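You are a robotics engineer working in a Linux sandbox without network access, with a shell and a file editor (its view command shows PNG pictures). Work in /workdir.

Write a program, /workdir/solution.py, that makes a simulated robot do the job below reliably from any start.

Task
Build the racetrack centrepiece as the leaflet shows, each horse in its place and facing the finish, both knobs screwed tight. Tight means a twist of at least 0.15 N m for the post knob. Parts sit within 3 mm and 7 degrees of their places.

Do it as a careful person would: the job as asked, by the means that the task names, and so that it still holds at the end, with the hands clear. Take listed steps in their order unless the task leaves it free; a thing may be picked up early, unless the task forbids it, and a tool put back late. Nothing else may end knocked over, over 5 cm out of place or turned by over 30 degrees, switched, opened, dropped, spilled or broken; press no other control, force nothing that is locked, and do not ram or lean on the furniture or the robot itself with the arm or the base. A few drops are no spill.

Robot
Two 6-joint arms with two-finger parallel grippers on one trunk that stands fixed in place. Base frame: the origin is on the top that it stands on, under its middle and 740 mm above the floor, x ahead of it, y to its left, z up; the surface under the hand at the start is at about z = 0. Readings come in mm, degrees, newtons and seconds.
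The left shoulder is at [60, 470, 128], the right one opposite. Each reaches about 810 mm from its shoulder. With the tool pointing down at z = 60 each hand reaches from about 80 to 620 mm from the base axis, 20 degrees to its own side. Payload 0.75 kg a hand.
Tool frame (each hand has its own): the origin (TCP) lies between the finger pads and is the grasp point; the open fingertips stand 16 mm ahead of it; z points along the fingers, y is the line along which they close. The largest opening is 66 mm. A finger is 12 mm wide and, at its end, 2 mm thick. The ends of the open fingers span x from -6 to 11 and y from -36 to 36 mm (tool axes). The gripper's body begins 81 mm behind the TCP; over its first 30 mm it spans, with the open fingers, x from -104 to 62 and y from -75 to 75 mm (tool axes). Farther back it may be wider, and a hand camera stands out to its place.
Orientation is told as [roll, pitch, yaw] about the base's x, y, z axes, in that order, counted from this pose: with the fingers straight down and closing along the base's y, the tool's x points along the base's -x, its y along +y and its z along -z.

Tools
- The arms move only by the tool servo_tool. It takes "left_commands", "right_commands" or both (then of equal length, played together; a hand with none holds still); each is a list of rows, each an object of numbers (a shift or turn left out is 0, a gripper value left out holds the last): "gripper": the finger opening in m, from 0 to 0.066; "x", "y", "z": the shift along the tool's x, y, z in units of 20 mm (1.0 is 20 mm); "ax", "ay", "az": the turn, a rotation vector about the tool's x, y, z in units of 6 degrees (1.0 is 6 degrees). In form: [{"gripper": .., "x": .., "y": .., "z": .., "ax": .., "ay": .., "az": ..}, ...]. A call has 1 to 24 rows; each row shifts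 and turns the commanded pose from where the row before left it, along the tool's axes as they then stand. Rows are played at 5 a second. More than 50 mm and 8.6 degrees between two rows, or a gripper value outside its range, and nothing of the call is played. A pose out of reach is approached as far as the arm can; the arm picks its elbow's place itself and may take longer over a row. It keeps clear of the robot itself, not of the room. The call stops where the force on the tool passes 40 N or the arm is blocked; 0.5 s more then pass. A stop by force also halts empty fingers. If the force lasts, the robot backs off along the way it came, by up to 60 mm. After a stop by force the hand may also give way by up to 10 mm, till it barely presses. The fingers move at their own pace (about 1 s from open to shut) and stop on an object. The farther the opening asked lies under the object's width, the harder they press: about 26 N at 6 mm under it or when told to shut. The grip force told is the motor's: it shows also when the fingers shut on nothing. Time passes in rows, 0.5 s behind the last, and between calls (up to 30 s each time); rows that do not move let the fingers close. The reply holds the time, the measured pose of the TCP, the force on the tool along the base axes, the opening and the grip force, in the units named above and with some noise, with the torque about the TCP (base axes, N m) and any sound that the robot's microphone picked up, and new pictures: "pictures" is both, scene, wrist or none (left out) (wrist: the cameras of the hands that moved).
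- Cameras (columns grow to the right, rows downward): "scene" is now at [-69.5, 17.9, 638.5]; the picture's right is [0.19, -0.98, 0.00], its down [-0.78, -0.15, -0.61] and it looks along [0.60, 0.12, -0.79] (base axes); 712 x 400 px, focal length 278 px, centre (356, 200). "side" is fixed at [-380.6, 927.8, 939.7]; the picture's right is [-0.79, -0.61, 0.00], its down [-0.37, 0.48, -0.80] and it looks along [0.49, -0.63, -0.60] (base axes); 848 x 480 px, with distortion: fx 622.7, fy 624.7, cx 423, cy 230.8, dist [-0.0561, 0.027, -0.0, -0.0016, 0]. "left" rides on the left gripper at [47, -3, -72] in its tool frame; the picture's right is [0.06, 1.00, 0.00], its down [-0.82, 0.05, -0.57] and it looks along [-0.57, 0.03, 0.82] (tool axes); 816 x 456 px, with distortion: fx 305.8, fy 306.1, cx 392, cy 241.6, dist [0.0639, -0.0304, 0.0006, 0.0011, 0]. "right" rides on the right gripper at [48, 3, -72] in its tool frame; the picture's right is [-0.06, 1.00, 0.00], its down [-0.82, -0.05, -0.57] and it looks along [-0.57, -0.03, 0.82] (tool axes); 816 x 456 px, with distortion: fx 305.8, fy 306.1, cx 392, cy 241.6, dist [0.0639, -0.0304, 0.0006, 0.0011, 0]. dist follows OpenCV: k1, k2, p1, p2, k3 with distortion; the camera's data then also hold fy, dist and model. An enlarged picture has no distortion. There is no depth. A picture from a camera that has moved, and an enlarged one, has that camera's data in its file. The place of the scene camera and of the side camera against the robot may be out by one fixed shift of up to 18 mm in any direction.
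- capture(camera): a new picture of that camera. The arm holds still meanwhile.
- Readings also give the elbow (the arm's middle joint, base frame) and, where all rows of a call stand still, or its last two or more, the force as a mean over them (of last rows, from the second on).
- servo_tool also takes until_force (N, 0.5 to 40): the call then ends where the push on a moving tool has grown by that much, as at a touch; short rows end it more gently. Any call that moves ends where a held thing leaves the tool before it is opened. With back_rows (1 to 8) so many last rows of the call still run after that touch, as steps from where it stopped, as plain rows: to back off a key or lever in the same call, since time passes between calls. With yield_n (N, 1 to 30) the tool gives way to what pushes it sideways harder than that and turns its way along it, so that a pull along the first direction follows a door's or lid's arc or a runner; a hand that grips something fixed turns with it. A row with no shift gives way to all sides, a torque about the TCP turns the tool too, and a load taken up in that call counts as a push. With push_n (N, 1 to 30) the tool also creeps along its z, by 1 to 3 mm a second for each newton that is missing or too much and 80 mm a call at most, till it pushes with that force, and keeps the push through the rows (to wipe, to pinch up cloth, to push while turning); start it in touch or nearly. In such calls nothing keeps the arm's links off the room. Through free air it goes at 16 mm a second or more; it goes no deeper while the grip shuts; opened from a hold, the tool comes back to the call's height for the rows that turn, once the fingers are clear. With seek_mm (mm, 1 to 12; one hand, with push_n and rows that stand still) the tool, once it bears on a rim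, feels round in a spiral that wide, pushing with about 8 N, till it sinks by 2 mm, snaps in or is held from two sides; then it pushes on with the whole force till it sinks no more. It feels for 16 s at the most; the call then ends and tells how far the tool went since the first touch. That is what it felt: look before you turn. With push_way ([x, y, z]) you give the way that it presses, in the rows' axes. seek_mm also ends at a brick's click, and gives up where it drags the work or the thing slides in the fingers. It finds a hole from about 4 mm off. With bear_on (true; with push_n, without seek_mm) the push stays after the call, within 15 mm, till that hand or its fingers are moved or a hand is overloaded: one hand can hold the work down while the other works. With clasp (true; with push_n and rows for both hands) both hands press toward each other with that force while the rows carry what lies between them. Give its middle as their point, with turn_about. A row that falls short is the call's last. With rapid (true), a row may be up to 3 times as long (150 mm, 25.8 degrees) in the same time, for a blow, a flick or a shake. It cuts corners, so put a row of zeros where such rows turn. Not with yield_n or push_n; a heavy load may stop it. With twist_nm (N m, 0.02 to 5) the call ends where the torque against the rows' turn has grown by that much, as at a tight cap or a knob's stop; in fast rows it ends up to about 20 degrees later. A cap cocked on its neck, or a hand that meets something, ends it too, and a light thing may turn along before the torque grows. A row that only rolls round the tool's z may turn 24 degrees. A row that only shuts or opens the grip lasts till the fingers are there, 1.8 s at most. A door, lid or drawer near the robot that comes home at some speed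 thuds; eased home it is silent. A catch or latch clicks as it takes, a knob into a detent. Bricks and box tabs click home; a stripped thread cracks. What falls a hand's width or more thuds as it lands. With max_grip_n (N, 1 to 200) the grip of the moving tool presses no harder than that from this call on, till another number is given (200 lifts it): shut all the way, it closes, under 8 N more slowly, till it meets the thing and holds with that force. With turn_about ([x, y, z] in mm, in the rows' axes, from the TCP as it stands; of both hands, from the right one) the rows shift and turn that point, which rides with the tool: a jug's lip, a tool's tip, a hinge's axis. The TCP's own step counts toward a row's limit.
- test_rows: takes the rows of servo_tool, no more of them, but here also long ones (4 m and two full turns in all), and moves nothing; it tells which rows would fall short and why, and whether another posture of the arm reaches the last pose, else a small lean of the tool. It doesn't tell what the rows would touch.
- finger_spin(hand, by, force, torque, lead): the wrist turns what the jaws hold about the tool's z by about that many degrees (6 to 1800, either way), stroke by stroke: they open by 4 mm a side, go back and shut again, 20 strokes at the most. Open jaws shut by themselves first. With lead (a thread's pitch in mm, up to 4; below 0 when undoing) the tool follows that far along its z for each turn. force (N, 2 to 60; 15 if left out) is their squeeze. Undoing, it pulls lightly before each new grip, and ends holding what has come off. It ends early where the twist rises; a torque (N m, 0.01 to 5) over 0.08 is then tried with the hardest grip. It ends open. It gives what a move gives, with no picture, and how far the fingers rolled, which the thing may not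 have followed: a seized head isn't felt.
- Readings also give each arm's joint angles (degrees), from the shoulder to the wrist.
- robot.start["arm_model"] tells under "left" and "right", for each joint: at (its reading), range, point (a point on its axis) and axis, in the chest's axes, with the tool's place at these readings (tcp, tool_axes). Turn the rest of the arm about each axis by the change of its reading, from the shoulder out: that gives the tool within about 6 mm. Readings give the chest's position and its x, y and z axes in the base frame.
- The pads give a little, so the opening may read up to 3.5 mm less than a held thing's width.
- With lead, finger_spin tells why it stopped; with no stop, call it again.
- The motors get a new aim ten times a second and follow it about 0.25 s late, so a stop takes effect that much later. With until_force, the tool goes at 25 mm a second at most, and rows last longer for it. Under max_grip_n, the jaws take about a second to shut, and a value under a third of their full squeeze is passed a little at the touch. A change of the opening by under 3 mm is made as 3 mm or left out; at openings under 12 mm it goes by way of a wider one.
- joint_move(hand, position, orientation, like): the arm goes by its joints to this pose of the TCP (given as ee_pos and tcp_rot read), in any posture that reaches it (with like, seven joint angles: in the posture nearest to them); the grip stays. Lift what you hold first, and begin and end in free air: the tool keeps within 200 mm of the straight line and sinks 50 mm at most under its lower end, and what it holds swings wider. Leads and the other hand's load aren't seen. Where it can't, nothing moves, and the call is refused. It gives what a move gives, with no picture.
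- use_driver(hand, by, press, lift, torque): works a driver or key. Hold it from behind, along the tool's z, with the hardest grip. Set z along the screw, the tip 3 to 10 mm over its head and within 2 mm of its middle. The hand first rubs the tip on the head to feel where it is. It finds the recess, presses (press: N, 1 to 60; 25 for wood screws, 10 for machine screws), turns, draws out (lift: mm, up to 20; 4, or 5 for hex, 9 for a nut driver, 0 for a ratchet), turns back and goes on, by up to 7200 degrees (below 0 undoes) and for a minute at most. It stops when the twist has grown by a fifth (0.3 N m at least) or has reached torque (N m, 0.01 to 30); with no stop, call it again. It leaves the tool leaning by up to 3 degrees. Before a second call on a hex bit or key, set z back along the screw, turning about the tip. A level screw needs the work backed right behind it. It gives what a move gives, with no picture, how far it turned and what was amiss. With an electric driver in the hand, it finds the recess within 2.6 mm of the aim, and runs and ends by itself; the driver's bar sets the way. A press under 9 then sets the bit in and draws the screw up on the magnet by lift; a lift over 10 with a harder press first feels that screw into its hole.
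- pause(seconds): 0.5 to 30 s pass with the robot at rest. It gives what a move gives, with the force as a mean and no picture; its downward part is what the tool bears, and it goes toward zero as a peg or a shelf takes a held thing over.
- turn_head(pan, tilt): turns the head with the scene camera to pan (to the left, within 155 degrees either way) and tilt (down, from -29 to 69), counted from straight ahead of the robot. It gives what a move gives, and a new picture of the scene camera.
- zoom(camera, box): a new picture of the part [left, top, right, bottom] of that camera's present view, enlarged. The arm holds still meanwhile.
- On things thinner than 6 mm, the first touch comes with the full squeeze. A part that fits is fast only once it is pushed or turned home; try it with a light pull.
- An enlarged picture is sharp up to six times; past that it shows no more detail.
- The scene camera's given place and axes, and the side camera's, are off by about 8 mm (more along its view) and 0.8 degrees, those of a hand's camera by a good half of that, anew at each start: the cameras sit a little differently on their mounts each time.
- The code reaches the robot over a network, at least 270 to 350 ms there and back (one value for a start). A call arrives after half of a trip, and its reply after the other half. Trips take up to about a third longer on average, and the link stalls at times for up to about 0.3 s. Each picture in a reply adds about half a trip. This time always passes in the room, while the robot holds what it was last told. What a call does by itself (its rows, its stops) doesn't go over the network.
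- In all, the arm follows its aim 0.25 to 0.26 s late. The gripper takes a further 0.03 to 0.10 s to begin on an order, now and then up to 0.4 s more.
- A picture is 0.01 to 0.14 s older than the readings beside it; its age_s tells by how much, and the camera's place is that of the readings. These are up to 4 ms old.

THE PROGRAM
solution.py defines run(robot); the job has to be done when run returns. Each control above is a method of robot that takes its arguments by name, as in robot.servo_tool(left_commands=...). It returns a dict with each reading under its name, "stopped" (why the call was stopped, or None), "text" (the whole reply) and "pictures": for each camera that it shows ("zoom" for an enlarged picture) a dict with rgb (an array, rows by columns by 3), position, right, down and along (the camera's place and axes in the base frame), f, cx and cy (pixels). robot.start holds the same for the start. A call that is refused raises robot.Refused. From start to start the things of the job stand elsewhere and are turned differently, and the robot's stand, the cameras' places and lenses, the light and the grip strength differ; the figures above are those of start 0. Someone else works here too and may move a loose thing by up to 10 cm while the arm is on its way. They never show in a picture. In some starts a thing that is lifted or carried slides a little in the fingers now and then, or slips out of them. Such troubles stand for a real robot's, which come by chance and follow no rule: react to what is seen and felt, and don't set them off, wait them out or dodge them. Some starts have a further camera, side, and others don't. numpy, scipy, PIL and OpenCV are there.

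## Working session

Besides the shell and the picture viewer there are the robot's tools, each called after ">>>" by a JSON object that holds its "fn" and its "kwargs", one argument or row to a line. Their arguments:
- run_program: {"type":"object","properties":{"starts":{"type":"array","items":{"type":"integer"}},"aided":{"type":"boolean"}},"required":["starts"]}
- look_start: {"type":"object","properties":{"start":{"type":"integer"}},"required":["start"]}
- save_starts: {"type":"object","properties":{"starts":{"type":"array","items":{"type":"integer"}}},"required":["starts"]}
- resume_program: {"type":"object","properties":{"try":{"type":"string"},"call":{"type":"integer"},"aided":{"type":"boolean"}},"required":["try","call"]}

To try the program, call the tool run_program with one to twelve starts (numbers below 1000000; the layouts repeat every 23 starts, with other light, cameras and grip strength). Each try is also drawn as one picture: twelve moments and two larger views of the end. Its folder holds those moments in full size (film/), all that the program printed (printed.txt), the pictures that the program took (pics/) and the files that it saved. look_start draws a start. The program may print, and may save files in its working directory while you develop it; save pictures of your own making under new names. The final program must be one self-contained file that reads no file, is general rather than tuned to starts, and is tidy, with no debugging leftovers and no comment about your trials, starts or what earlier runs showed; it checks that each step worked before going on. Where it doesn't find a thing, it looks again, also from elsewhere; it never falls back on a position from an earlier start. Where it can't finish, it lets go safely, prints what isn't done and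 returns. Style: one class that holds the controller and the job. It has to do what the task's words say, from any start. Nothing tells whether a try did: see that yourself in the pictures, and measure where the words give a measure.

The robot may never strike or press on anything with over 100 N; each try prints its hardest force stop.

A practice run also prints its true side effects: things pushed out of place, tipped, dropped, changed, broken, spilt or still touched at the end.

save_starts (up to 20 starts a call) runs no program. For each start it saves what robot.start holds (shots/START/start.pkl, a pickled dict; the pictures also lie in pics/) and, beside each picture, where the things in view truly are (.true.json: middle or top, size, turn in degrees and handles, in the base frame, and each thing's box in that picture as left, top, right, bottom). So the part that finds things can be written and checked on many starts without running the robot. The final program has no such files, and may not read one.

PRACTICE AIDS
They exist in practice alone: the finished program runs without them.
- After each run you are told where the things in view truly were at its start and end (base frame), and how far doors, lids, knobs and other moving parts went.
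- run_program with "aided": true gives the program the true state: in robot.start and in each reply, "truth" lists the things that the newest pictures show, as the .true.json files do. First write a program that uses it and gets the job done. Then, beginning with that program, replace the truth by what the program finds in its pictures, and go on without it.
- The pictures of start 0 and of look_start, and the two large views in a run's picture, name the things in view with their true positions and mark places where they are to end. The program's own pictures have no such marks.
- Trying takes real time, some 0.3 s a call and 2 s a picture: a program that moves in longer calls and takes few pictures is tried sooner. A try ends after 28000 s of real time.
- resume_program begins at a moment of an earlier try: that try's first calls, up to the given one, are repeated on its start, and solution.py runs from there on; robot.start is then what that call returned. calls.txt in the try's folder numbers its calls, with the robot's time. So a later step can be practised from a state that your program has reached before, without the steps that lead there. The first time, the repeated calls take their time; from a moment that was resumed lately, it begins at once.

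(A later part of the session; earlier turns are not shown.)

>>> {"fn": "run_program", "kwargs": {
  "starts": [2003,2013,2014,2015,2016,2017,2018,2019,2020,2021,2022,2023]
}}

```text
start 2003: the program ran to its end; ended at 1610 s after 1075 calls; force stops 0; side effects: none; picture: runs/039_start2003/film.png
truly, at the start (base frame, mm): track fence middle [232.0, 270.0, 30.0], turned -92.0 degrees; track fence middle [282.0, 268.0, 30.0], turned -92.0 degrees; track fence middle [332.0, 267.0, 30.0], turned -92.0 degrees; track fence middle [382.0, 265.0, 30.0], turned -92.0 degrees; red racehorse middle [384.0, -281.0, 38.0], turned -96.0 degrees; blue racehorse middle [285.0, -271.0, 38.0], turned -96.0 degrees; yellow racehorse middle [434.0, -286.0, 38.0], turned -96.0 degrees; purple racehorse middle [335.0, -276.0, 38.0], turned -96.0 degrees; finish post middle [260.0, 369.0, 73.0], turned -92.0 degrees; finish post middle [340.0, 367.0, 73.0], turned -92.0 degrees; finish banner middle [573.0, -340.0, 13.0], turned 62.0 degrees; rose bush middle [122.0, -220.0, 26.0], turned 47.0 degrees; rose bush middle [414.0, -501.0, 26.0], turned 170.0 degrees; podium middle [46.0, -282.0, 16.0], turned -98.0 degrees; gold trophy middle [358.0, 455.0, 21.0], turned 6.0 degrees; post knob middle [467.0, 342.0, 12.0], turned 91.0 degrees
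truly, at the end (base frame, mm): track fence middle [405.0, -34.0, 32.0], turned 94.0 degrees; track fence middle [395.0, 101.0, 32.0], turned -86.0 degrees; track fence middle [225.0, 87.0, 32.0], turned 94.0 degrees; track fence middle [236.0, -47.0, 32.0], turned -86.0 degrees; red racehorse middle [306.0, -79.0, 40.0], turned -86.0 degrees; blue racehorse middle [369.0, 20.0, 40.0], turned -86.0 degrees; yellow racehorse middle [262.0, 37.0, 40.0], turned -86.0 degrees; purple racehorse middle [327.0, 113.0, 40.0], turned -86.0 degrees; finish post middle [413.0, -137.0, 75.0], turned 91.0 degrees; finish post middle [243.0, -150.0, 75.0], turned 90.0 degrees; finish banner middle [328.0, -144.0, 118.0], turned 5.0 degrees; rose bush middle [436.0, 96.0, 35.0], turned 51.0 degrees; rose bush middle [449.0, -64.0, 35.0], turned -130.0 degrees; podium middle [442.0, 16.0, 25.0], turned -28.0 degrees; gold trophy middle [442.0, 16.0, 55.0], turned -8.0 degrees; post knob middle [413.0, -137.0, 146.0], turned 81.0 degrees

start 2013: the program ran to its end; ended at 1697 s after 1102 calls; force stops 0; side effects: none; picture: runs/039_start2013/film.png
truly, at the start (base frame, mm): track fence middle [195.0, 345.0, 30.0], turned -94.0 degrees; track fence middle [245.0, 342.0, 30.0], turned -94.0 degrees; track fence middle [295.0, 338.0, 30.0], turned -94.0 degrees; track fence middle [345.0, 336.0, 30.0], turned -94.0 degrees; red racehorse middle [319.0, -239.0, 38.0], turned -91.0 degrees; blue racehorse middle [220.0, -237.0, 38.0], turned -91.0 degrees; yellow racehorse middle [369.0, -240.0, 38.0], turned -91.0 degrees; purple racehorse middle [269.0, -238.0, 38.0], turned -91.0 degrees; finish post middle [290.0, 426.0, 26.0], turned 163.0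 degrees; finish post middle [306.0, 438.0, 73.0], turned -94.0 degrees; finish banner middle [546.0, -331.0, 13.0], turned 75.0 degrees; rose bush middle [299.0, -444.0, 26.0], turned 144.0 degrees; rose bush middle [340.0, -169.0, 26.0], turned -145.0 degrees; podium middle [461.0, -339.0, 16.0], turned 33.0 degrees; gold trophy middle [193.0, 529.0, 21.0], turned 164.0 degrees; post knob middle [573.0, 261.0, 12.0], turned -118.0 degrees
truly, at the end (base frame, mm): track fence middle [392.0, 17.0, 32.0], turned -92.0 degrees; track fence middle [222.0, 21.0, 32.0], turned -91.0 degrees; track fence middle [395.0, 152.0, 32.0], turned -91.0 degrees; track fence middle [225.0, 156.0, 32.0], turned -91.0 degrees; red racehorse middle [289.0, -19.0, 40.0], turned -91.0 degrees; blue racehorse middle [362.0, 75.0, 40.0], turned -91.0 degrees; yellow racehorse middle [257.0, 102.0, 40.0], turned -91.0 degrees; purple racehorse middle [328.0, 171.0, 40.0], turned -91.0 degrees; finish post middle [220.0, -82.0, 75.0], turned -96.0 degrees; finish post middle [390.0, -86.0, 75.0], turned -5.0 degrees; finish banner middle [305.0, -84.0, 118.0], turned -1.0 degrees; rose bush middle [436.0, 143.0, 35.0], turned -91.0 degrees; rose bush middle [431.0, -17.0, 35.0], turned -162.0 degrees; podium middle [434.0, 63.0, 25.0], turned 153.0 degrees; gold trophy middle [434.0, 62.0, 55.0], turned 102.0 degrees; post knob middle [220.0, -82.0, 146.0], turned -92.0 degrees

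start 2014: the program ran to its end; ended at 1368 s after 962 calls; force stops 0; side effects: none; picture: runs/039_start2014/film.png
truly, at the start (base frame, mm): track fence middle [210.0, 263.0, 30.0], turned -75.0 degrees; track fence middle [258.0, 276.0, 30.0], turned -75.0 degrees; track fence middle [306.0, 289.0, 30.0], turned -75.0 degrees; track fence middle [355.0, 302.0, 30.0], turned -75.0 degrees; red racehorse middle [402.0, -309.0, 38.0], turned -81.0 degrees; blue racehorse middle [304.0, -326.0, 38.0], turned -81.0 degrees; yellow racehorse middle [452.0, -301.0, 38.0], turned -81.0 degrees; purple racehorse middle [353.0, -318.0, 38.0], turned -81.0 degrees; finish post middle [208.0, 367.0, 73.0], turned -75.0 degrees; finish post middle [286.0, 387.0, 73.0], turned -75.0 degrees; finish banner middle [661.0, -401.0, 13.0], turned -26.0 degrees; rose bush middle [244.0, -456.0, 26.0], turned 158.0 degrees; rose bush middle [148.0, -181.0, 26.0], turned -117.0 degrees; podium middle [218.0, -364.0, 16.0], turned -37.0 degrees; gold trophy middle [478.0, 415.0, 21.0], turned 100.0 degrees; post knob middle [588.0, 252.0, 12.0], turned -123.0 degrees
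truly, at the end (base frame, mm): track fence middle [434.0, -61.0, 32.0], turned 96.0 degrees; track fence middle [421.0, 74.0, 32.0], turned -84.0 degrees; track fence middle [252.0, 58.0, 32.0], turned 96.0 degrees; track fence middle [265.0, -76.0, 32.0], turned -84.0 degrees; red racehorse middle [336.0, -108.0, 40.0], turned -84.0 degrees; blue racehorse middle [397.0, -6.0, 40.0], turned -85.0 degrees; yellow racehorse middle [290.0, 8.0, 40.0], turned -84.0 degrees; purple racehorse middle [353.0, 85.0, 40.0], turned -84.0 degrees; finish post middle [275.0, -179.0, 75.0], turned 1.0 degrees; finish post middle [444.0, -163.0, 75.0], turned 92.0 degrees; finish banner middle [359.0, -172.0, 118.0], turned 5.0 degrees; rose bush middle [478.0, -89.0, 35.0], turned -161.0 degrees; rose bush middle [462.0, 70.0, 35.0], turned -140.0 degrees; podium middle [470.0, -10.0, 25.0], turned 123.0 degrees; gold trophy middle [470.0, -10.0, 55.0], turned 108.0 degrees; post knob middle [444.0, -163.0, 146.0], turned 70.0 degrees

start 2015: the program ran to its end; ended at 1722 s after 1054 calls; force stops 0; side effects: none; picture: runs/039_start2015/film.png
truly, at the start (base frame, mm): track fence middle [362.0, 358.0, 30.0], turned -99.0 degrees; track fence middle [412.0, 350.0, 30.0], turned -99.0 degrees; track fence middle [461.0, 342.0, 30.0], turned -99.0 degrees; track fence middle [511.0, 334.0, 30.0], turned -99.0 degrees; red racehorse middle [402.0, -201.0, 38.0], turned -94.0 degrees; blue racehorse middle [303.0, -193.0, 38.0], turned -94.0 degrees; yellow racehorse middle [452.0, -204.0, 38.0], turned -94.0 degrees; purple racehorse middle [352.0, -197.0, 38.0], turned -94.0 degrees; finish post middle [403.0, 453.0, 73.0], turned -99.0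 degrees; finish post middle [482.0, 440.0, 73.0], turned -99.0 degrees; finish banner middle [606.0, -352.0, 13.0], turned -67.0 degrees; rose bush middle [225.0, -381.0, 26.0], turned -1.0 degrees; rose bush middle [299.0, -455.0, 13.0], turned 154.0 degrees; podium middle [136.0, -355.0, 16.0], turned 99.0 degrees; gold trophy middle [228.0, 413.0, 21.0], turned 148.0 degrees; post knob middle [623.0, 285.0, 12.0], turned 45.0 degrees
truly, at the end (base frame, mm): track fence middle [273.0, 40.0, 32.0], turned -94.0 degrees; track fence middle [452.0, 162.0, 32.0], turned -94.0 degrees; track fence middle [282.0, 174.0, 32.0], turned 86.0 degrees; track fence middle [442.0, 28.0, 32.0], turned -94.0 degrees; red racehorse middle [338.0, -3.0, 40.0], turned -94.0 degrees; blue racehorse middle [415.0, 87.0, 40.0], turned -94.0 degrees; yellow racehorse middle [311.0, 119.0, 40.0], turned -94.0 degrees; purple racehorse middle [386.0, 184.0, 40.0], turned -94.0 degrees; finish post middle [266.0, -63.0, 75.0], turned 172.0 degrees; finish post middle [435.0, -75.0, 75.0], turned 82.0 degrees; finish banner middle [351.0, -70.0, 118.0], turned -4.0 degrees; rose bush middle [492.0, 151.0, 35.0], turned 71.0 degrees; rose bush middle [481.0, -8.0, 35.0], turned -124.0 degrees; podium middle [486.0, 72.0, 25.0], turned 153.0 degrees; gold trophy middle [486.0, 73.0, 55.0], turned 129.0 degrees; post knob middle [435.0, -76.0, 147.0], turned 44.0 degrees

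start 2016: the program ran to its end; ended at 1925 s after 1173 calls; force stops 0; side effects: none; picture: runs/039_start2016/film.png
truly, at the start (base frame, mm): track fence middle [239.0, 369.0, 30.0], turned -94.0 degrees; track fence middle [289.0, 365.0, 30.0], turned -94.0 degrees; track fence middle [339.0, 362.0, 30.0], turned -94.0 degrees; track fence middle [389.0, 359.0, 30.0], turned -94.0 degrees; red racehorse middle [404.0, -246.0, 38.0], turned -82.0 degrees; blue racehorse middle [305.0, -260.0, 38.0], turned -82.0 degrees; yellow racehorse middle [453.0, -239.0, 38.0], turned -82.0 degrees; purple racehorse middle [354.0, -253.0, 38.0], turned -82.0 degrees; finish post middle [271.0, 467.0, 73.0], turned -94.0 degrees; finish post middle [351.0, 462.0, 73.0], turned -94.0 degrees; finish banner middle [539.0, -266.0, 13.0], turned 102.0 degrees; rose bush middle [684.0, -185.0, 26.0], turned -126.0 degrees; rose bush middle [198.0, -328.0, 26.0], turned 128.0 degrees; podium middle [623.0, -201.0, 16.0], turned -81.0 degrees; gold trophy middle [258.0, 585.0, 21.0], turned -13.0 degrees; post knob middle [625.0, 342.0, 12.0], turned -45.0 degrees
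truly, at the end (base frame, mm): track fence middle [398.0, 50.0, 32.0], turned -84.0 degrees; track fence middle [229.0, 33.0, 32.0], turned -84.0 degrees; track fence middle [385.0, 184.0, 32.0], turned -84.0 degrees; track fence middle [215.0, 168.0, 32.0], turned -84.0 degrees; red racehorse middle [299.0, 2.0, 40.0], turned -85.0 degrees; blue racehorse middle [360.0, 104.0, 40.0], turned -84.0 degrees; yellow racehorse middle [253.0, 118.0, 40.0], turned -85.0 degrees; purple racehorse middle [316.0, 195.0, 40.0], turned -85.0 degrees; finish post middle [238.0, -69.0, 75.0], turned -178.0 degrees; finish post middle [407.0, -53.0, 75.0], turned 2.0 degrees; finish banner middle [323.0, -61.0, 118.0], turned -175.0 degrees; rose bush middle [441.0, 21.0, 35.0], turned 96.0 degrees; rose bush middle [426.0, 180.0, 35.0], turned -152.0 degrees; podium middle [434.0, 101.0, 25.0], turned -179.0 degrees; gold trophy middle [434.0, 101.0, 55.0], turned -69.0 degrees; post knob middle [407.0, -53.0, 146.0], turned 115.0 degrees

start 2017: the program ran to its end; ended at 1624 s after 998 calls; force stops 0; side effects: none; picture: runs/039_start2017/film.png
truly, at the start (base frame, mm): track fence middle [200.0, 250.0, 30.0], turned -73.0 degrees; track fence middle [248.0, 264.0, 30.0], turned -73.0 degrees; track fence middle [295.0, 279.0, 30.0], turned -73.0 degrees; track fence middle [343.0, 294.0, 30.0], turned -73.0 degrees; red racehorse middle [318.0, -300.0, 38.0], turned -84.0 degrees; blue racehorse middle [218.0, -310.0, 38.0], turned -84.0 degrees; yellow racehorse middle [368.0, -296.0, 38.0], turned -84.0 degrees; purple racehorse middle [268.0, -305.0, 38.0], turned -84.0 degrees; finish post middle [194.0, 353.0, 73.0], turned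 -73.0 degrees; finish post middle [270.0, 376.0, 73.0], turned -73.0 degrees; finish banner middle [568.0, -311.0, 13.0], turned 169.0 degrees; rose bush middle [461.0, -469.0, 26.0], turned 131.0 degrees; rose bush middle [232.0, -413.0, 33.0], turned 148.0 degrees; podium middle [60.0, -180.0, 16.0], turned -173.0 degrees; gold trophy middle [529.0, 347.0, 21.0], turned -167.0 degrees; post knob middle [453.0, 279.0, 12.0], turned 63.0 degrees
truly, at the end (base frame, mm): track fence middle [347.0, 96.0, 32.0], turned -85.0 degrees; track fence middle [190.0, -55.0, 32.0], turned -85.0 degrees; track fence middle [178.0, 80.0, 32.0], turned 95.0 degrees; track fence middle [360.0, -39.0, 32.0], turned -85.0 degrees; red racehorse middle [261.0, -86.0, 40.0], turned -85.0 degrees; blue racehorse middle [323.0, 15.0, 40.0], turned -85.0 degrees; yellow racehorse middle [216.0, 30.0, 40.0], turned -85.0 degrees; purple racehorse middle [279.0, 106.0, 40.0], turned -85.0 degrees; finish post middle [200.0, -157.0, 75.0], turned -179.0 degrees; finish post middle [369.0, -141.0, 75.0], turned 1.0 degrees; finish banner middle [284.0, -149.0, 118.0], turned -174.0 degrees; rose bush middle [388.0, 91.0, 35.0], turned -72.0 degrees; rose bush middle [403.0, -68.0, 36.0], turned 112.0 degrees; podium middle [396.0, 12.0, 25.0], turned -61.0 degrees; gold trophy middle [395.0, 12.0, 55.0], turned -177.0 degrees; post knob middle [369.0, -141.0, 146.0], turned 83.0 degrees

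start 2018: the program ran to its end; ended at 1582 s after 1028 calls; force stops 0; side effects: none; picture: runs/039_start2018/film.png
truly, at the start (base frame, mm): track fence middle [306.0, 236.0, 30.0], turned -87.0 degrees; track fence middle [356.0, 239.0, 30.0], turned -87.0 degrees; track fence middle [406.0, 242.0, 30.0], turned -87.0 degrees; track fence middle [456.0, 245.0, 30.0], turned -87.0 degrees; red racehorse middle [336.0, -359.0, 38.0], turned -83.0 degrees; blue racehorse middle [237.0, -370.0, 38.0], turned -83.0 degrees; yellow racehorse middle [386.0, -353.0, 38.0], turned -83.0 degrees; purple racehorse middle [287.0, -364.0, 38.0], turned -83.0 degrees; finish post middle [325.0, 337.0, 73.0], turned -87.0 degrees; finish post middle [405.0, 342.0, 73.0], turned -87.0 degrees; finish banner middle [478.0, -351.0, 13.0], turned -95.0 degrees; rose bush middle [114.0, -33.0, 26.0], turned 66.0 degrees; rose bush middle [161.0, -246.0, 26.0], turned -112.0 degrees; podium middle [607.0, -323.0, 16.0], turned 92.0 degrees; gold trophy middle [527.0, 448.0, 21.0], turned 84.0 degrees; post knob middle [584.0, 310.0, 12.0], turned 51.0 degrees
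truly, at the end (base frame, mm): track fence middle [443.0, 59.0, 32.0], turned -95.0 degrees; track fence middle [262.0, -62.0, 32.0], turned -95.0 degrees; track fence middle [274.0, 73.0, 32.0], turned 85.0 degrees; track fence middle [432.0, -75.0, 32.0], turned -95.0 degrees; red racehorse middle [327.0, -105.0, 40.0], turned -95.0 degrees; blue racehorse middle [405.0, -16.0, 40.0], turned -95.0 degrees; yellow racehorse middle [302.0, 18.0, 40.0], turned -95.0 degrees; purple racehorse middle [378.0, 82.0, 40.0], turned -95.0 degrees; finish post middle [423.0, -178.0, 75.0], turned -98.0 degrees; finish post middle [253.0, -164.0, 75.0], turned -99.0 degrees; finish banner middle [338.0, -171.0, 118.0], turned 175.0 degrees; rose bush middle [483.0, 48.0, 35.0], turned 148.0 degrees; rose bush middle [469.0, -112.0, 35.0], turned -28.0 degrees; podium middle [476.0, -32.0, 25.0], turned 120.0 degrees; gold trophy middle [476.0, -32.0, 55.0], turned 94.0 degrees; post knob middle [423.0, -178.0, 146.0], turned 77.0 degrees

start 2019: the program ran to its end; ended at 1761 s after 1142 calls; force stops 0; side effects: none; picture: runs/039_start2019/film.png
truly, at the start (base frame, mm): track fence middle [223.0, 442.0, 30.0], turned -85.0 degrees; track fence middle [273.0, 446.0, 30.0], turned -85.0 degrees; track fence middle [323.0, 450.0, 30.0], turned -85.0 degrees; track fence middle [373.0, 455.0, 30.0], turned -85.0 degrees; red racehorse middle [370.0, -160.0, 38.0], turned -90.0 degrees; blue racehorse middle [270.0, -161.0, 38.0], turned -90.0 degrees; yellow racehorse middle [420.0, -160.0, 38.0], turned -90.0 degrees; purple racehorse middle [320.0, -161.0, 38.0], turned -90.0 degrees; finish post middle [240.0, 544.0, 73.0], turned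 -85.0 degrees; finish post middle [319.0, 550.0, 73.0], turned -85.0 degrees; finish banner middle [571.0, -263.0, 13.0], turned -78.0 degrees; rose bush middle [138.0, -151.0, 26.0], turned 107.0 degrees; rose bush middle [97.0, -251.0, 26.0], turned 129.0 degrees; podium middle [331.0, -377.0, 16.0], turned -93.0 degrees; gold trophy middle [622.0, 396.0, 21.0], turned 62.0 degrees; post knob middle [144.0, 290.0, 12.0], turned 19.0 degrees
truly, at the end (base frame, mm): track fence middle [254.0, 82.0, 32.0], turned -92.0 degrees; track fence middle [423.0, 77.0, 32.0], turned -92.0 degrees; track fence middle [427.0, 212.0, 32.0], turned -92.0 degrees; track fence middle [258.0, 217.0, 32.0], turned 88.0 degrees; red racehorse middle [321.0, 42.0, 40.0], turned -92.0 degrees; blue racehorse middle [393.0, 135.0, 40.0], turned -92.0 degrees; yellow racehorse middle [289.0, 163.0, 40.0], turned -92.0 degrees; purple racehorse middle [361.0, 231.0, 40.0], turned -91.0 degrees; finish post middle [250.0, -21.0, 75.0], turned 174.0 degrees; finish post middle [420.0, -26.0, 75.0], turned -5.0 degrees; finish banner middle [336.0, -24.0, 118.0], turned 179.0 degrees; rose bush middle [468.0, 203.0, 35.0], turned 180.0 degrees; rose bush middle [463.0, 43.0, 35.0], turned 161.0 degrees; podium middle [466.0, 123.0, 25.0], turned 46.0 degrees; gold trophy middle [466.0, 122.0, 55.0], turned 16.0 degrees; post knob middle [250.0, -21.0, 146.0], turned -30.0 degrees

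start 2020: the program ran to its end; ended at 1450 s after 991 calls; force stops 0; side effects: none; picture: runs/039_start2020/film.png
truly, at the start (base frame, mm): track fence middle [118.0, 284.0, 30.0], turned -121.0 degrees; track fence middle [161.0, 258.0, 30.0], turned -121.0 degrees; track fence middle [204.0, 233.0, 30.0], turned -121.0 degrees; track fence middle [247.0, 207.0, 30.0], turned -121.0 degrees; red racehorse middle [375.0, -397.0, 38.0], turned -90.0 degrees; blue racehorse middle [275.0, -398.0, 38.0], turned -90.0 degrees; yellow racehorse middle [425.0, -397.0, 38.0], turned -90.0 degrees; purple racehorse middle [325.0, -397.0, 38.0], turned -90.0 degrees; finish post middle [191.0, 357.0, 73.0], turned -121.0 degrees; finish post middle [260.0, 316.0, 73.0], turned -121.0 degrees; finish banner middle [580.0, -450.0, 13.0], turned 142.0 degrees; rose bush middle [111.0, -330.0, 26.0], turned -71.0 degrees; rose bush middle [352.0, -582.0, 26.0], turned -26.0 degrees; podium middle [181.0, -290.0, 16.0], turned -123.0 degrees; gold trophy middle [475.0, 183.0, 21.0], turned -51.0 degrees; post knob middle [594.0, 330.0, 12.0], turned -172.0 degrees
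truly, at the end (base frame, mm): track fence middle [418.0, 41.0, 32.0], turned -88.0 degrees; track fence middle [249.0, 36.0, 32.0], turned 92.0 degrees; track fence middle [253.0, -99.0, 32.0], turned 92.0 degrees; track fence middle [422.0, -94.0, 32.0], turned -88.0 degrees; red racehorse middle [321.0, -135.0, 40.0], turned -88.0 degrees; blue racehorse middle [389.0, -38.0, 40.0], turned -88.0 degrees; yellow racehorse middle [283.0, -16.0, 40.0], turned -88.0 degrees; purple racehorse middle [351.0, 56.0, 40.0], turned -88.0 degrees; finish post middle [426.0, -197.0, 75.0], turned -2.0 degrees; finish post middle [255.0, -202.0, 75.0], turned 88.0 degrees; finish banner middle [341.0, -200.0, 118.0], turned -178.0 degrees; rose bush middle [459.0, 34.0, 35.0], turned 137.0 degrees; rose bush middle [464.0, -126.0, 35.0], turned 22.0 degrees; podium middle [462.0, -46.0, 25.0], turned 2.0 degrees; gold trophy middle [461.0, -46.0, 55.0], turned -109.0 degrees; post knob middle [426.0, -197.0, 146.0], turned 66.0 degrees

start 2021: the program ran to its end; ended at 1497 s after 955 calls; force stops 0; side effects: none; picture: runs/039_start2021/film.png
truly, at the start (base frame, mm): track fence middle [272.0, 355.0, 30.0], turned -102.0 degrees; track fence middle [321.0, 345.0, 30.0], turned -102.0 degrees; track fence middle [370.0, 334.0, 30.0], turned -102.0 degrees; track fence middle [419.0, 323.0, 30.0], turned -102.0 degrees; red racehorse middle [361.0, -246.0, 38.0], turned -98.0 degrees; blue racehorse middle [261.0, -232.0, 38.0], turned -98.0 degrees; yellow racehorse middle [410.0, -253.0, 38.0], turned -98.0 degrees; purple racehorse middle [311.0, -239.0, 38.0], turned -98.0 degrees; finish post middle [318.0, 448.0, 73.0], turned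 -102.0 degrees; finish post middle [396.0, 431.0, 73.0], turned -102.0 degrees; finish banner middle [609.0, -370.0, 13.0], turned -131.0 degrees; rose bush middle [131.0, -175.0, 26.0], turned -96.0 degrees; rose bush middle [410.0, -464.0, 26.0], turned 13.0 degrees; podium middle [204.0, -426.0, 16.0], turned 74.0 degrees; gold trophy middle [543.0, 428.0, 21.0], turned 144.0 degrees; post knob middle [515.0, 230.0, 12.0], turned -8.0 degrees
truly, at the end (base frame, mm): track fence middle [434.0, -3.0, 32.0], turned 86.0 degrees; track fence middle [265.0, 10.0, 32.0], turned -95.0 degrees; track fence middle [444.0, 132.0, 32.0], turned -94.0 degrees; track fence middle [275.0, 145.0, 32.0], turned -94.0 degrees; red racehorse middle [330.0, -33.0, 40.0], turned -94.0 degrees; blue racehorse middle [407.0, 56.0, 40.0], turned -94.0 degrees; yellow racehorse middle [303.0, 89.0, 40.0], turned -94.0 degrees; purple racehorse middle [379.0, 154.0, 40.0], turned -95.0 degrees; finish post middle [257.0, -93.0, 75.0], turned 171.0 degrees; finish post middle [426.0, -106.0, 75.0], turned -98.0 degrees; finish banner middle [342.0, -100.0, 118.0], turned 176.0 degrees; rose bush middle [484.0, 121.0, 35.0], turned -118.0 degrees; rose bush middle [472.0, -39.0, 35.0], turned 72.0 degrees; podium middle [478.0, 41.0, 25.0], turned -156.0 degrees; gold trophy middle [478.0, 41.0, 55.0], turned 94.0 degrees; post knob middle [426.0, -106.0, 146.0], turned 84.0 degrees

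start 2022: the program ran to its end; ended at 1435 s after 952 calls; force stops 0; side effects: none; picture: runs/039_start2022/film.png
truly, at the start (base frame, mm): track fence middle [217.0, 325.0, 30.0], turned -88.0 degrees; track fence middle [267.0, 327.0, 30.0], turned -88.0 degrees; track fence middle [317.0, 329.0, 30.0], turned -88.0 degrees; track fence middle [367.0, 330.0, 30.0], turned -88.0 degrees; red racehorse middle [270.0, -240.0, 38.0], turned -94.0 degrees; blue racehorse middle [171.0, -233.0, 38.0], turned -94.0 degrees; yellow racehorse middle [320.0, -244.0, 38.0], turned -94.0 degrees; purple racehorse middle [221.0, -237.0, 38.0], turned -94.0 degrees; finish post middle [239.0, 426.0, 73.0], turned -88.0 degrees; finish post middle [319.0, 429.0, 73.0], turned -88.0 degrees; finish banner middle [516.0, -297.0, 13.0], turned 5.0 degrees; rose bush middle [-2.0, -252.0, 26.0], turned 156.0 degrees; rose bush middle [406.0, -444.0, 26.0], turned -42.0 degrees; podium middle [262.0, -460.0, 16.0], turned -140.0 degrees; gold trophy middle [566.0, 456.0, 21.0], turned -45.0 degrees; post knob middle [217.0, 528.0, 12.0], turned -77.0 degrees
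truly, at the end (base frame, mm): track fence middle [356.0, 12.0, 32.0], turned -95.0 degrees; track fence middle [187.0, 25.0, 32.0], turned -95.0 degrees; track fence middle [367.0, 146.0, 32.0], turned -94.0 degrees; track fence middle [197.0, 160.0, 32.0], turned -95.0 degrees; red racehorse middle [252.0, -18.0, 40.0], turned -94.0 degrees; blue racehorse middle [329.0, 71.0, 40.0], turned -94.0 degrees; yellow racehorse middle [226.0, 105.0, 40.0], turned -95.0 degrees; purple racehorse middle [301.0, 169.0, 40.0], turned -95.0 degrees; finish post middle [179.0, -78.0, 75.0], turned 171.0 degrees; finish post middle [349.0, -91.0, 75.0], turned -8.0 degrees; finish banner middle [264.0, -85.0, 118.0], turned -4.0 degrees; rose bush middle [406.0, 136.0, 35.0], turned -175.0 degrees; rose bush middle [395.0, -24.0, 35.0], turned 1.0 degrees; podium middle [401.0, 55.0, 25.0], turned 24.0 degrees; gold trophy middle [401.0, 56.0, 55.0], turned -94.0 degrees; post knob middle [179.0, -78.0, 146.0], turned -120.0 degrees

start 2023: the program ran to its end; ended at 1598 s after 1071 calls; force stops 0; side effects: none; picture: runs/039_start2023/film.png
truly, at the start (base frame, mm): track fence middle [128.0, 239.0, 30.0], turned -88.0 degrees; track fence middle [178.0, 241.0, 30.0], turned -88.0 degrees; track fence middle [228.0, 242.0, 30.0], turned -88.0 degrees; track fence middle [278.0, 243.0, 30.0], turned -88.0 degrees; red racehorse middle [404.0, -303.0, 38.0], turned -85.0 degrees; blue racehorse middle [305.0, -312.0, 38.0], turned -85.0 degrees; yellow racehorse middle [454.0, -299.0, 38.0], turned -85.0 degrees; purple racehorse middle [354.0, -308.0, 38.0], turned -85.0 degrees; finish post middle [150.0, 340.0, 73.0], turned -88.0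 degrees; finish post middle [230.0, 342.0, 73.0], turned -88.0 degrees; finish banner middle [613.0, -423.0, 13.0], turned 138.0 degrees; rose bush middle [116.0, -303.0, 26.0], turned -170.0 degrees; rose bush middle [282.0, -579.0, 13.0], turned -62.0 degrees; podium middle [393.0, -523.0, 16.0], turned -39.0 degrees; gold trophy middle [489.0, 320.0, 21.0], turned -103.0 degrees; post knob middle [418.0, 208.0, 12.0], turned -23.0 degrees
truly, at the end (base frame, mm): track fence middle [435.0, -56.0, 32.0], turned -84.0 degrees; track fence middle [419.0, 78.0, 32.0], turned -84.0 degrees; track fence middle [250.0, 59.0, 32.0], turned 97.0 degrees; track fence middle [266.0, -75.0, 32.0], turned -83.0 degrees; red racehorse middle [338.0, -105.0, 40.0], turned -84.0 degrees; blue racehorse middle [396.0, -3.0, 40.0], turned -84.0 degrees; yellow racehorse middle [289.0, 10.0, 40.0], turned -83.0 degrees; purple racehorse middle [351.0, 88.0, 40.0], turned -84.0 degrees; finish post middle [446.0, -158.0, 75.0], turned 3.0 degrees; finish post middle [277.0, -177.0, 75.0], turned 93.0 degrees; finish banner middle [361.0, -168.0, 118.0], turned -173.0 degrees; rose bush middle [479.0, -84.0, 35.0], turned 141.0 degrees; rose bush middle [461.0, 75.0, 35.0], turned 155.0 degrees; podium middle [470.0, -5.0, 25.0], turned 134.0 degrees; gold trophy middle [471.0, -5.0, 55.0], turned -81.0 degrees; post knob middle [446.0, -158.0, 146.0], turned 59.0 degrees
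```

```bash
cd /workdir; ls runs/039_start2016; ls runs/039_start2016/film; ls runs/039_start2016/pics | wc -l; ls runs/039_start2016/pics | tail -8; cat runs/039_*/printed.txt; tail -32 runs/039_start2016/calls.txt | cut -c1-200; md5sum solution.py
```

```text
calls.txt
film
film.png
pics
printed.txt
solution.py
00_0s.png
01_53s.png
02_136s.png
03_193s.png
04_310s.png
05_477s.png
06_737s.png
07_946s.png
08_1121s.png
09_1317s.png
10_1623s.png
11_1925s.png
884
959_right.json
959_right.png
973_right.json
973_right.png
985_right.json
985_right.png
997_right.json
997_right.png
1142 1881.2 s servo_tool
1143 1882.3 s servo_tool
1144 1883.3 s servo_tool
1145 1884.5 s servo_tool
1146 1885.6 s servo_tool
1147 1886.6 s servo_tool
1148 1887.7 s servo_tool
1149 1888.8 s servo_tool
1150 1889.9 s servo_tool
1151 1890.9 s servo_tool
1152 1892.0 s servo_tool
1153 1893.2 s servo_tool
1154 1894.3 s servo_tool
1155 1895.6 s servo_tool
1156 1897.3 s servo_tool
1157 1897.8 s capture
1158 1898.3 s zoom
1159 1898.9 s zoom
1160 1905.0 s servo_tool
1161 1906.6 s servo_tool
1162 1907.7 s joint_move
1163 1910.4 s servo_tool
1164 1912.0 s servo_tool
1165 1914.1 s servo_tool
1166 1915.2 s joint_move
1167 1917.5 s servo_tool
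1168 1921.4 s servo_tool
1169 1922.5 s joint_move
1170 1922.9 s zoom
1171 1923.5 s zoom
1172 1924.0 s zoom
1173 1924.5 s zoom
2837cc68aa9c60174aac20f2c704f260  solution.py
```

```bash
cd /workdir && cat > tmp/t145.py <<'E'
import sys,glob,os,re,cv2,numpy as np
ims=[]
for d in sorted(glob.glob(f'runs/{sys.argv[1]}_*')):
    calls=[l.split() for l in open(d+'/calls.txt') if l[0].isdigit()]
    s=''.join({'zoom':'z','capture':'c','servo_tool':'s','joint_move':'j'}.get(c[3],'o') for c in calls)
    pics={int(os.path.basename(f).split('_')[0]):f for f in glob.glob(d+'/pics/*.png')}
    looks=[(int(calls[m.start()][0]),len(m[0])) for m in re.finditer('z{4,}',s)]
    print(d[5:],'inspections',[n for n,k in looks if k<9][:-1],'searches',[n for n,k in looks if k>=9][1:], {' '.join(c[4:]) for c in calls if len(c)>4})
    last=sorted(pics)[-3]
    im=cv2.resize(cv2.imread(pics[last]),(640,360)); cv2.putText(im,d[14:],(5,22),0,.7,(0,255,255),2); ims.append(im)
while len(ims)%3: ims.append(0*ims[0])
cv2.imwrite('tmp/a.png',np.vstack([np.hstack(ims[k:k+3]) for k in range(0,len(ims),3)]))
E
rm -f tmp/a.png; python3 tmp/t145.py 039
```

```text
039_start2003 inspections [27, 571] searches [] set()
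039_start2013 inspections [27, 571] searches [584, 608] set()
039_start2014 inspections [27] searches [] set()
039_start2015 inspections [27] searches [] set()
039_start2016 inspections [27, 459, 577] searches [465, 583] set()
039_start2017 inspections [27] searches [363] set()
039_start2018 inspections [27, 315, 588] searches [594] set()
039_start2019 inspections [27, 896] searches [902] set()
039_start2020 inspections [27] searches [] set()
039_start2021 inspections [27] searches [] set()
039_start2022 inspections [27] searches [] set()
039_start2023 inspections [27] searches [] set()
```

View /workdir/tmp/a.png

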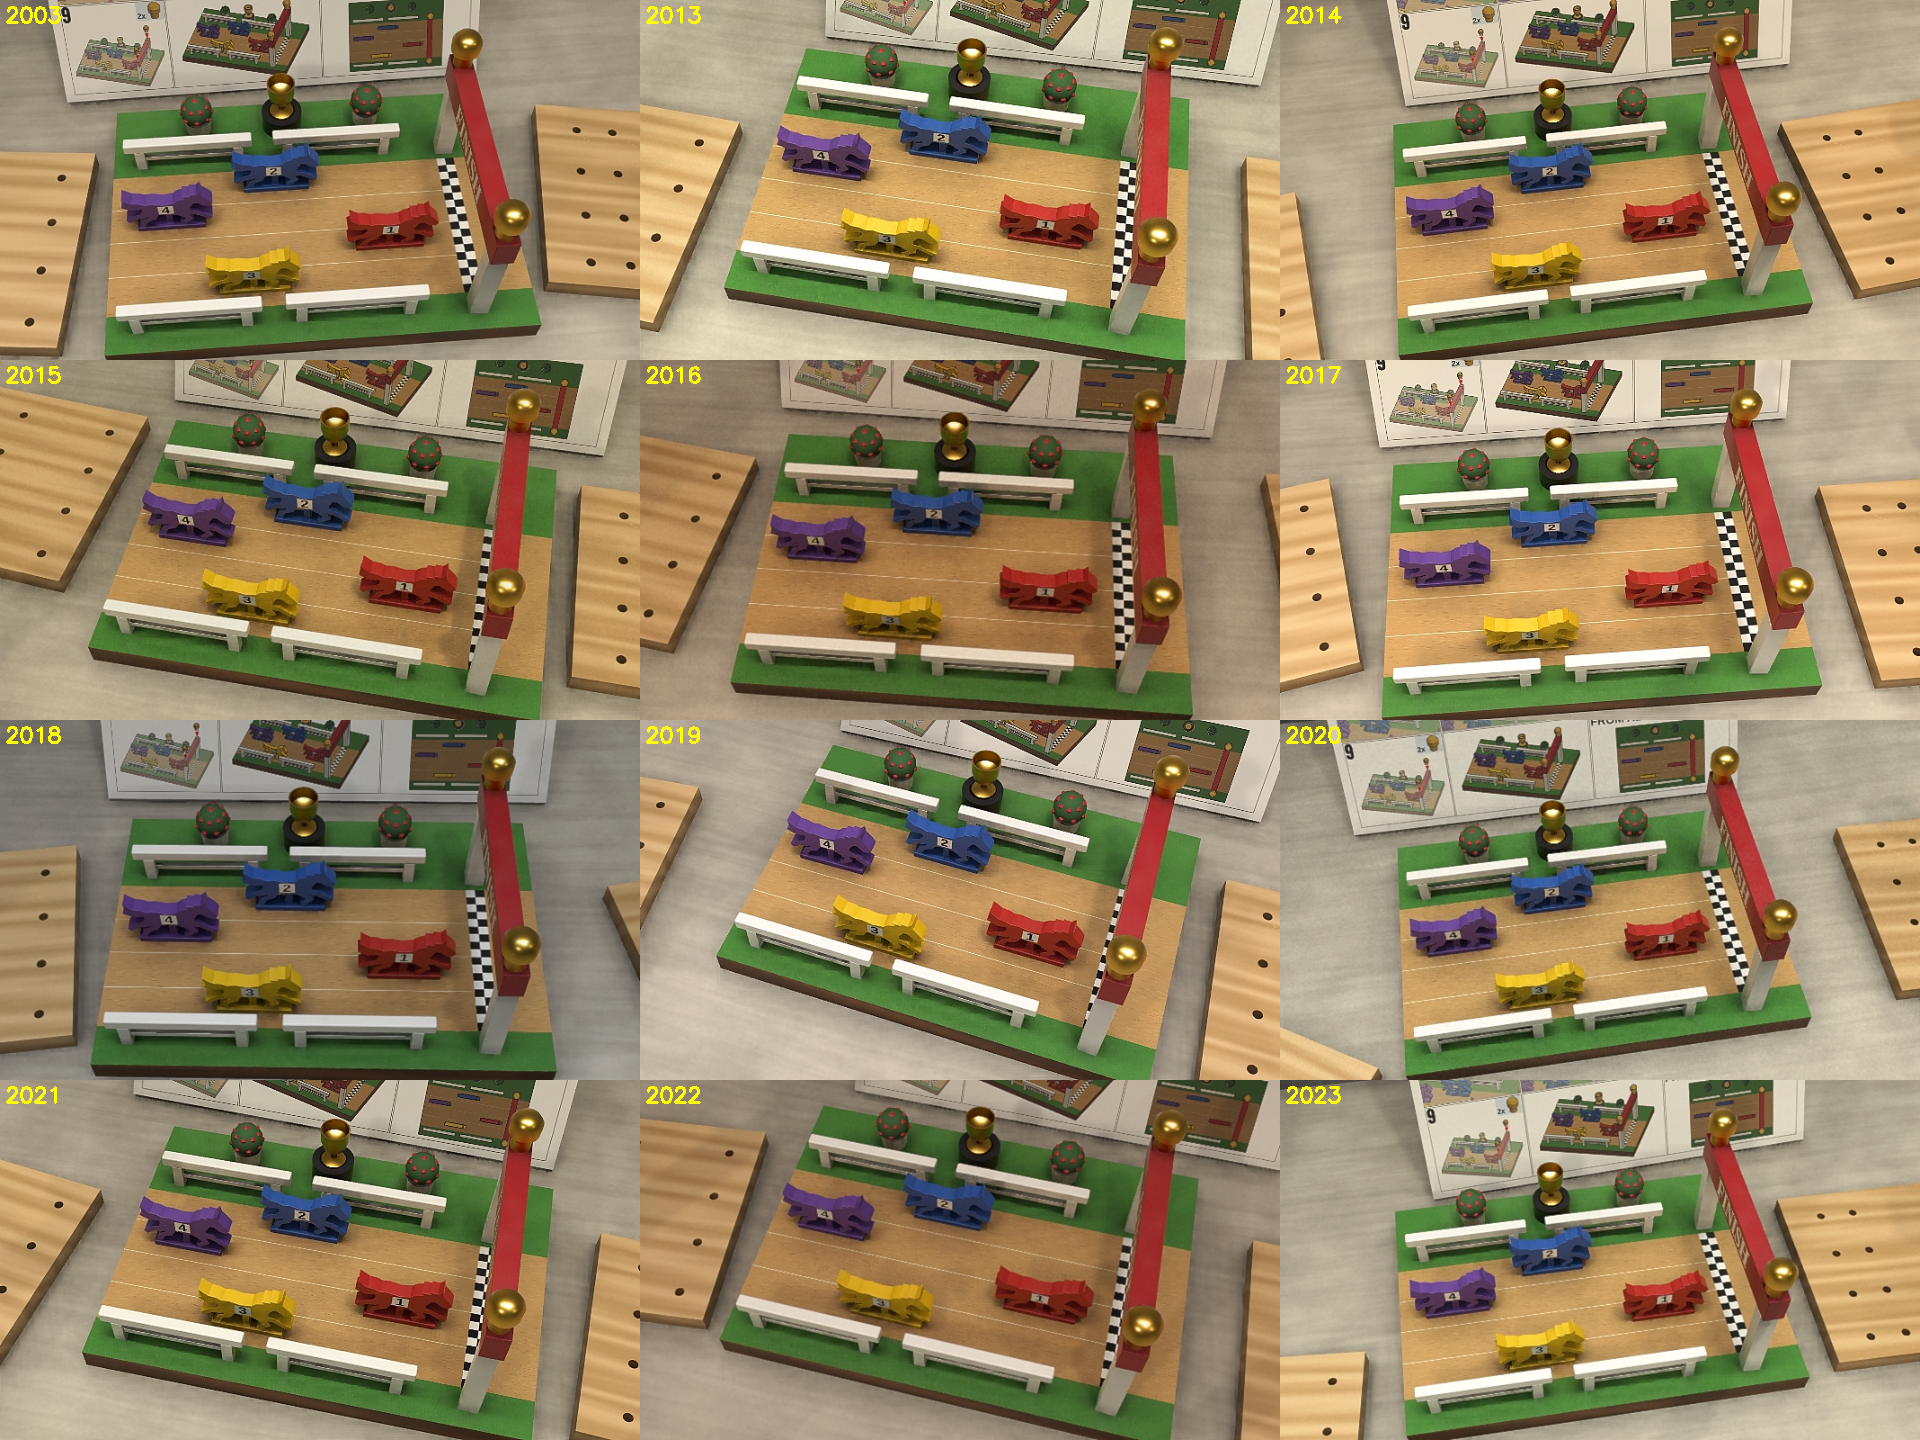

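```bash
cd /workdir && cat > tmp/t146.py <<'E'
import sys,glob,os,re,cv2,numpy as np
rows=[]
for a in sys.argv[2:]:
    s,n=a.split(':'); d=f'runs/{sys.argv[1]}_start{s}'; n=int(n)
    pics={int(os.path.basename(f).split('_')[0]):f for f in glob.glob(d+'/pics/*.png')}
    ks=[k for k in sorted(pics) if k<=n+1 and ('left' in os.path.basename(pics[k]) or 'right' in os.path.basename(pics[k])) and 'zoom' not in pics[k]][-4:]
    row=[]
    for k in ks:
        im=cv2.resize(cv2.imread(pics[k]),(440,246)); cv2.putText(im,s+' '+os.path.basename(pics[k]),(5,18),0,.55,(0,255,255),2); row.append(im)
    rows.append(np.hstack(row))
cv2.imwrite('tmp/a.png',np.vstack(rows))
E
rm -f tmp/a.png; python3 tmp/t146.py 039 2003:571 2013:571 2016:459 2016:577 2018:315 2018:588 2019:896; ls runs/039_start2003/pics | grep -E "^5[67].*png" | tr '\n' ' '; sed -n '560,580p' runs/039_start2003/calls.txt | tr '\n' ';'
```

```text
560_zoom.png 566_right.png 567_zoom.png 568_zoom.png 573_right.png 574_zoom.png 575_zoom.png 579_right.png 560 902.5 s capture;561 903.1 s zoom;562 903.7 s zoom;563 907.3 s joint_move;564 909.4 s servo_tool;565 909.8 s capture;566 910.4 s zoom;567 911.0 s zoom;568 915.8 s servo_tool;569 919.8 s servo_tool;570 920.8 s joint_move;571 921.2 s zoom;572 921.9 s zoom;573 922.4 s zoom;574 923.0 s zoom;575 924.1 s zoom;576 928.3 s servo_tool;577 929.5 s joint_move;578 929.9 s capture;579 930.4 s zoom;580 931.0 s zoom;
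```

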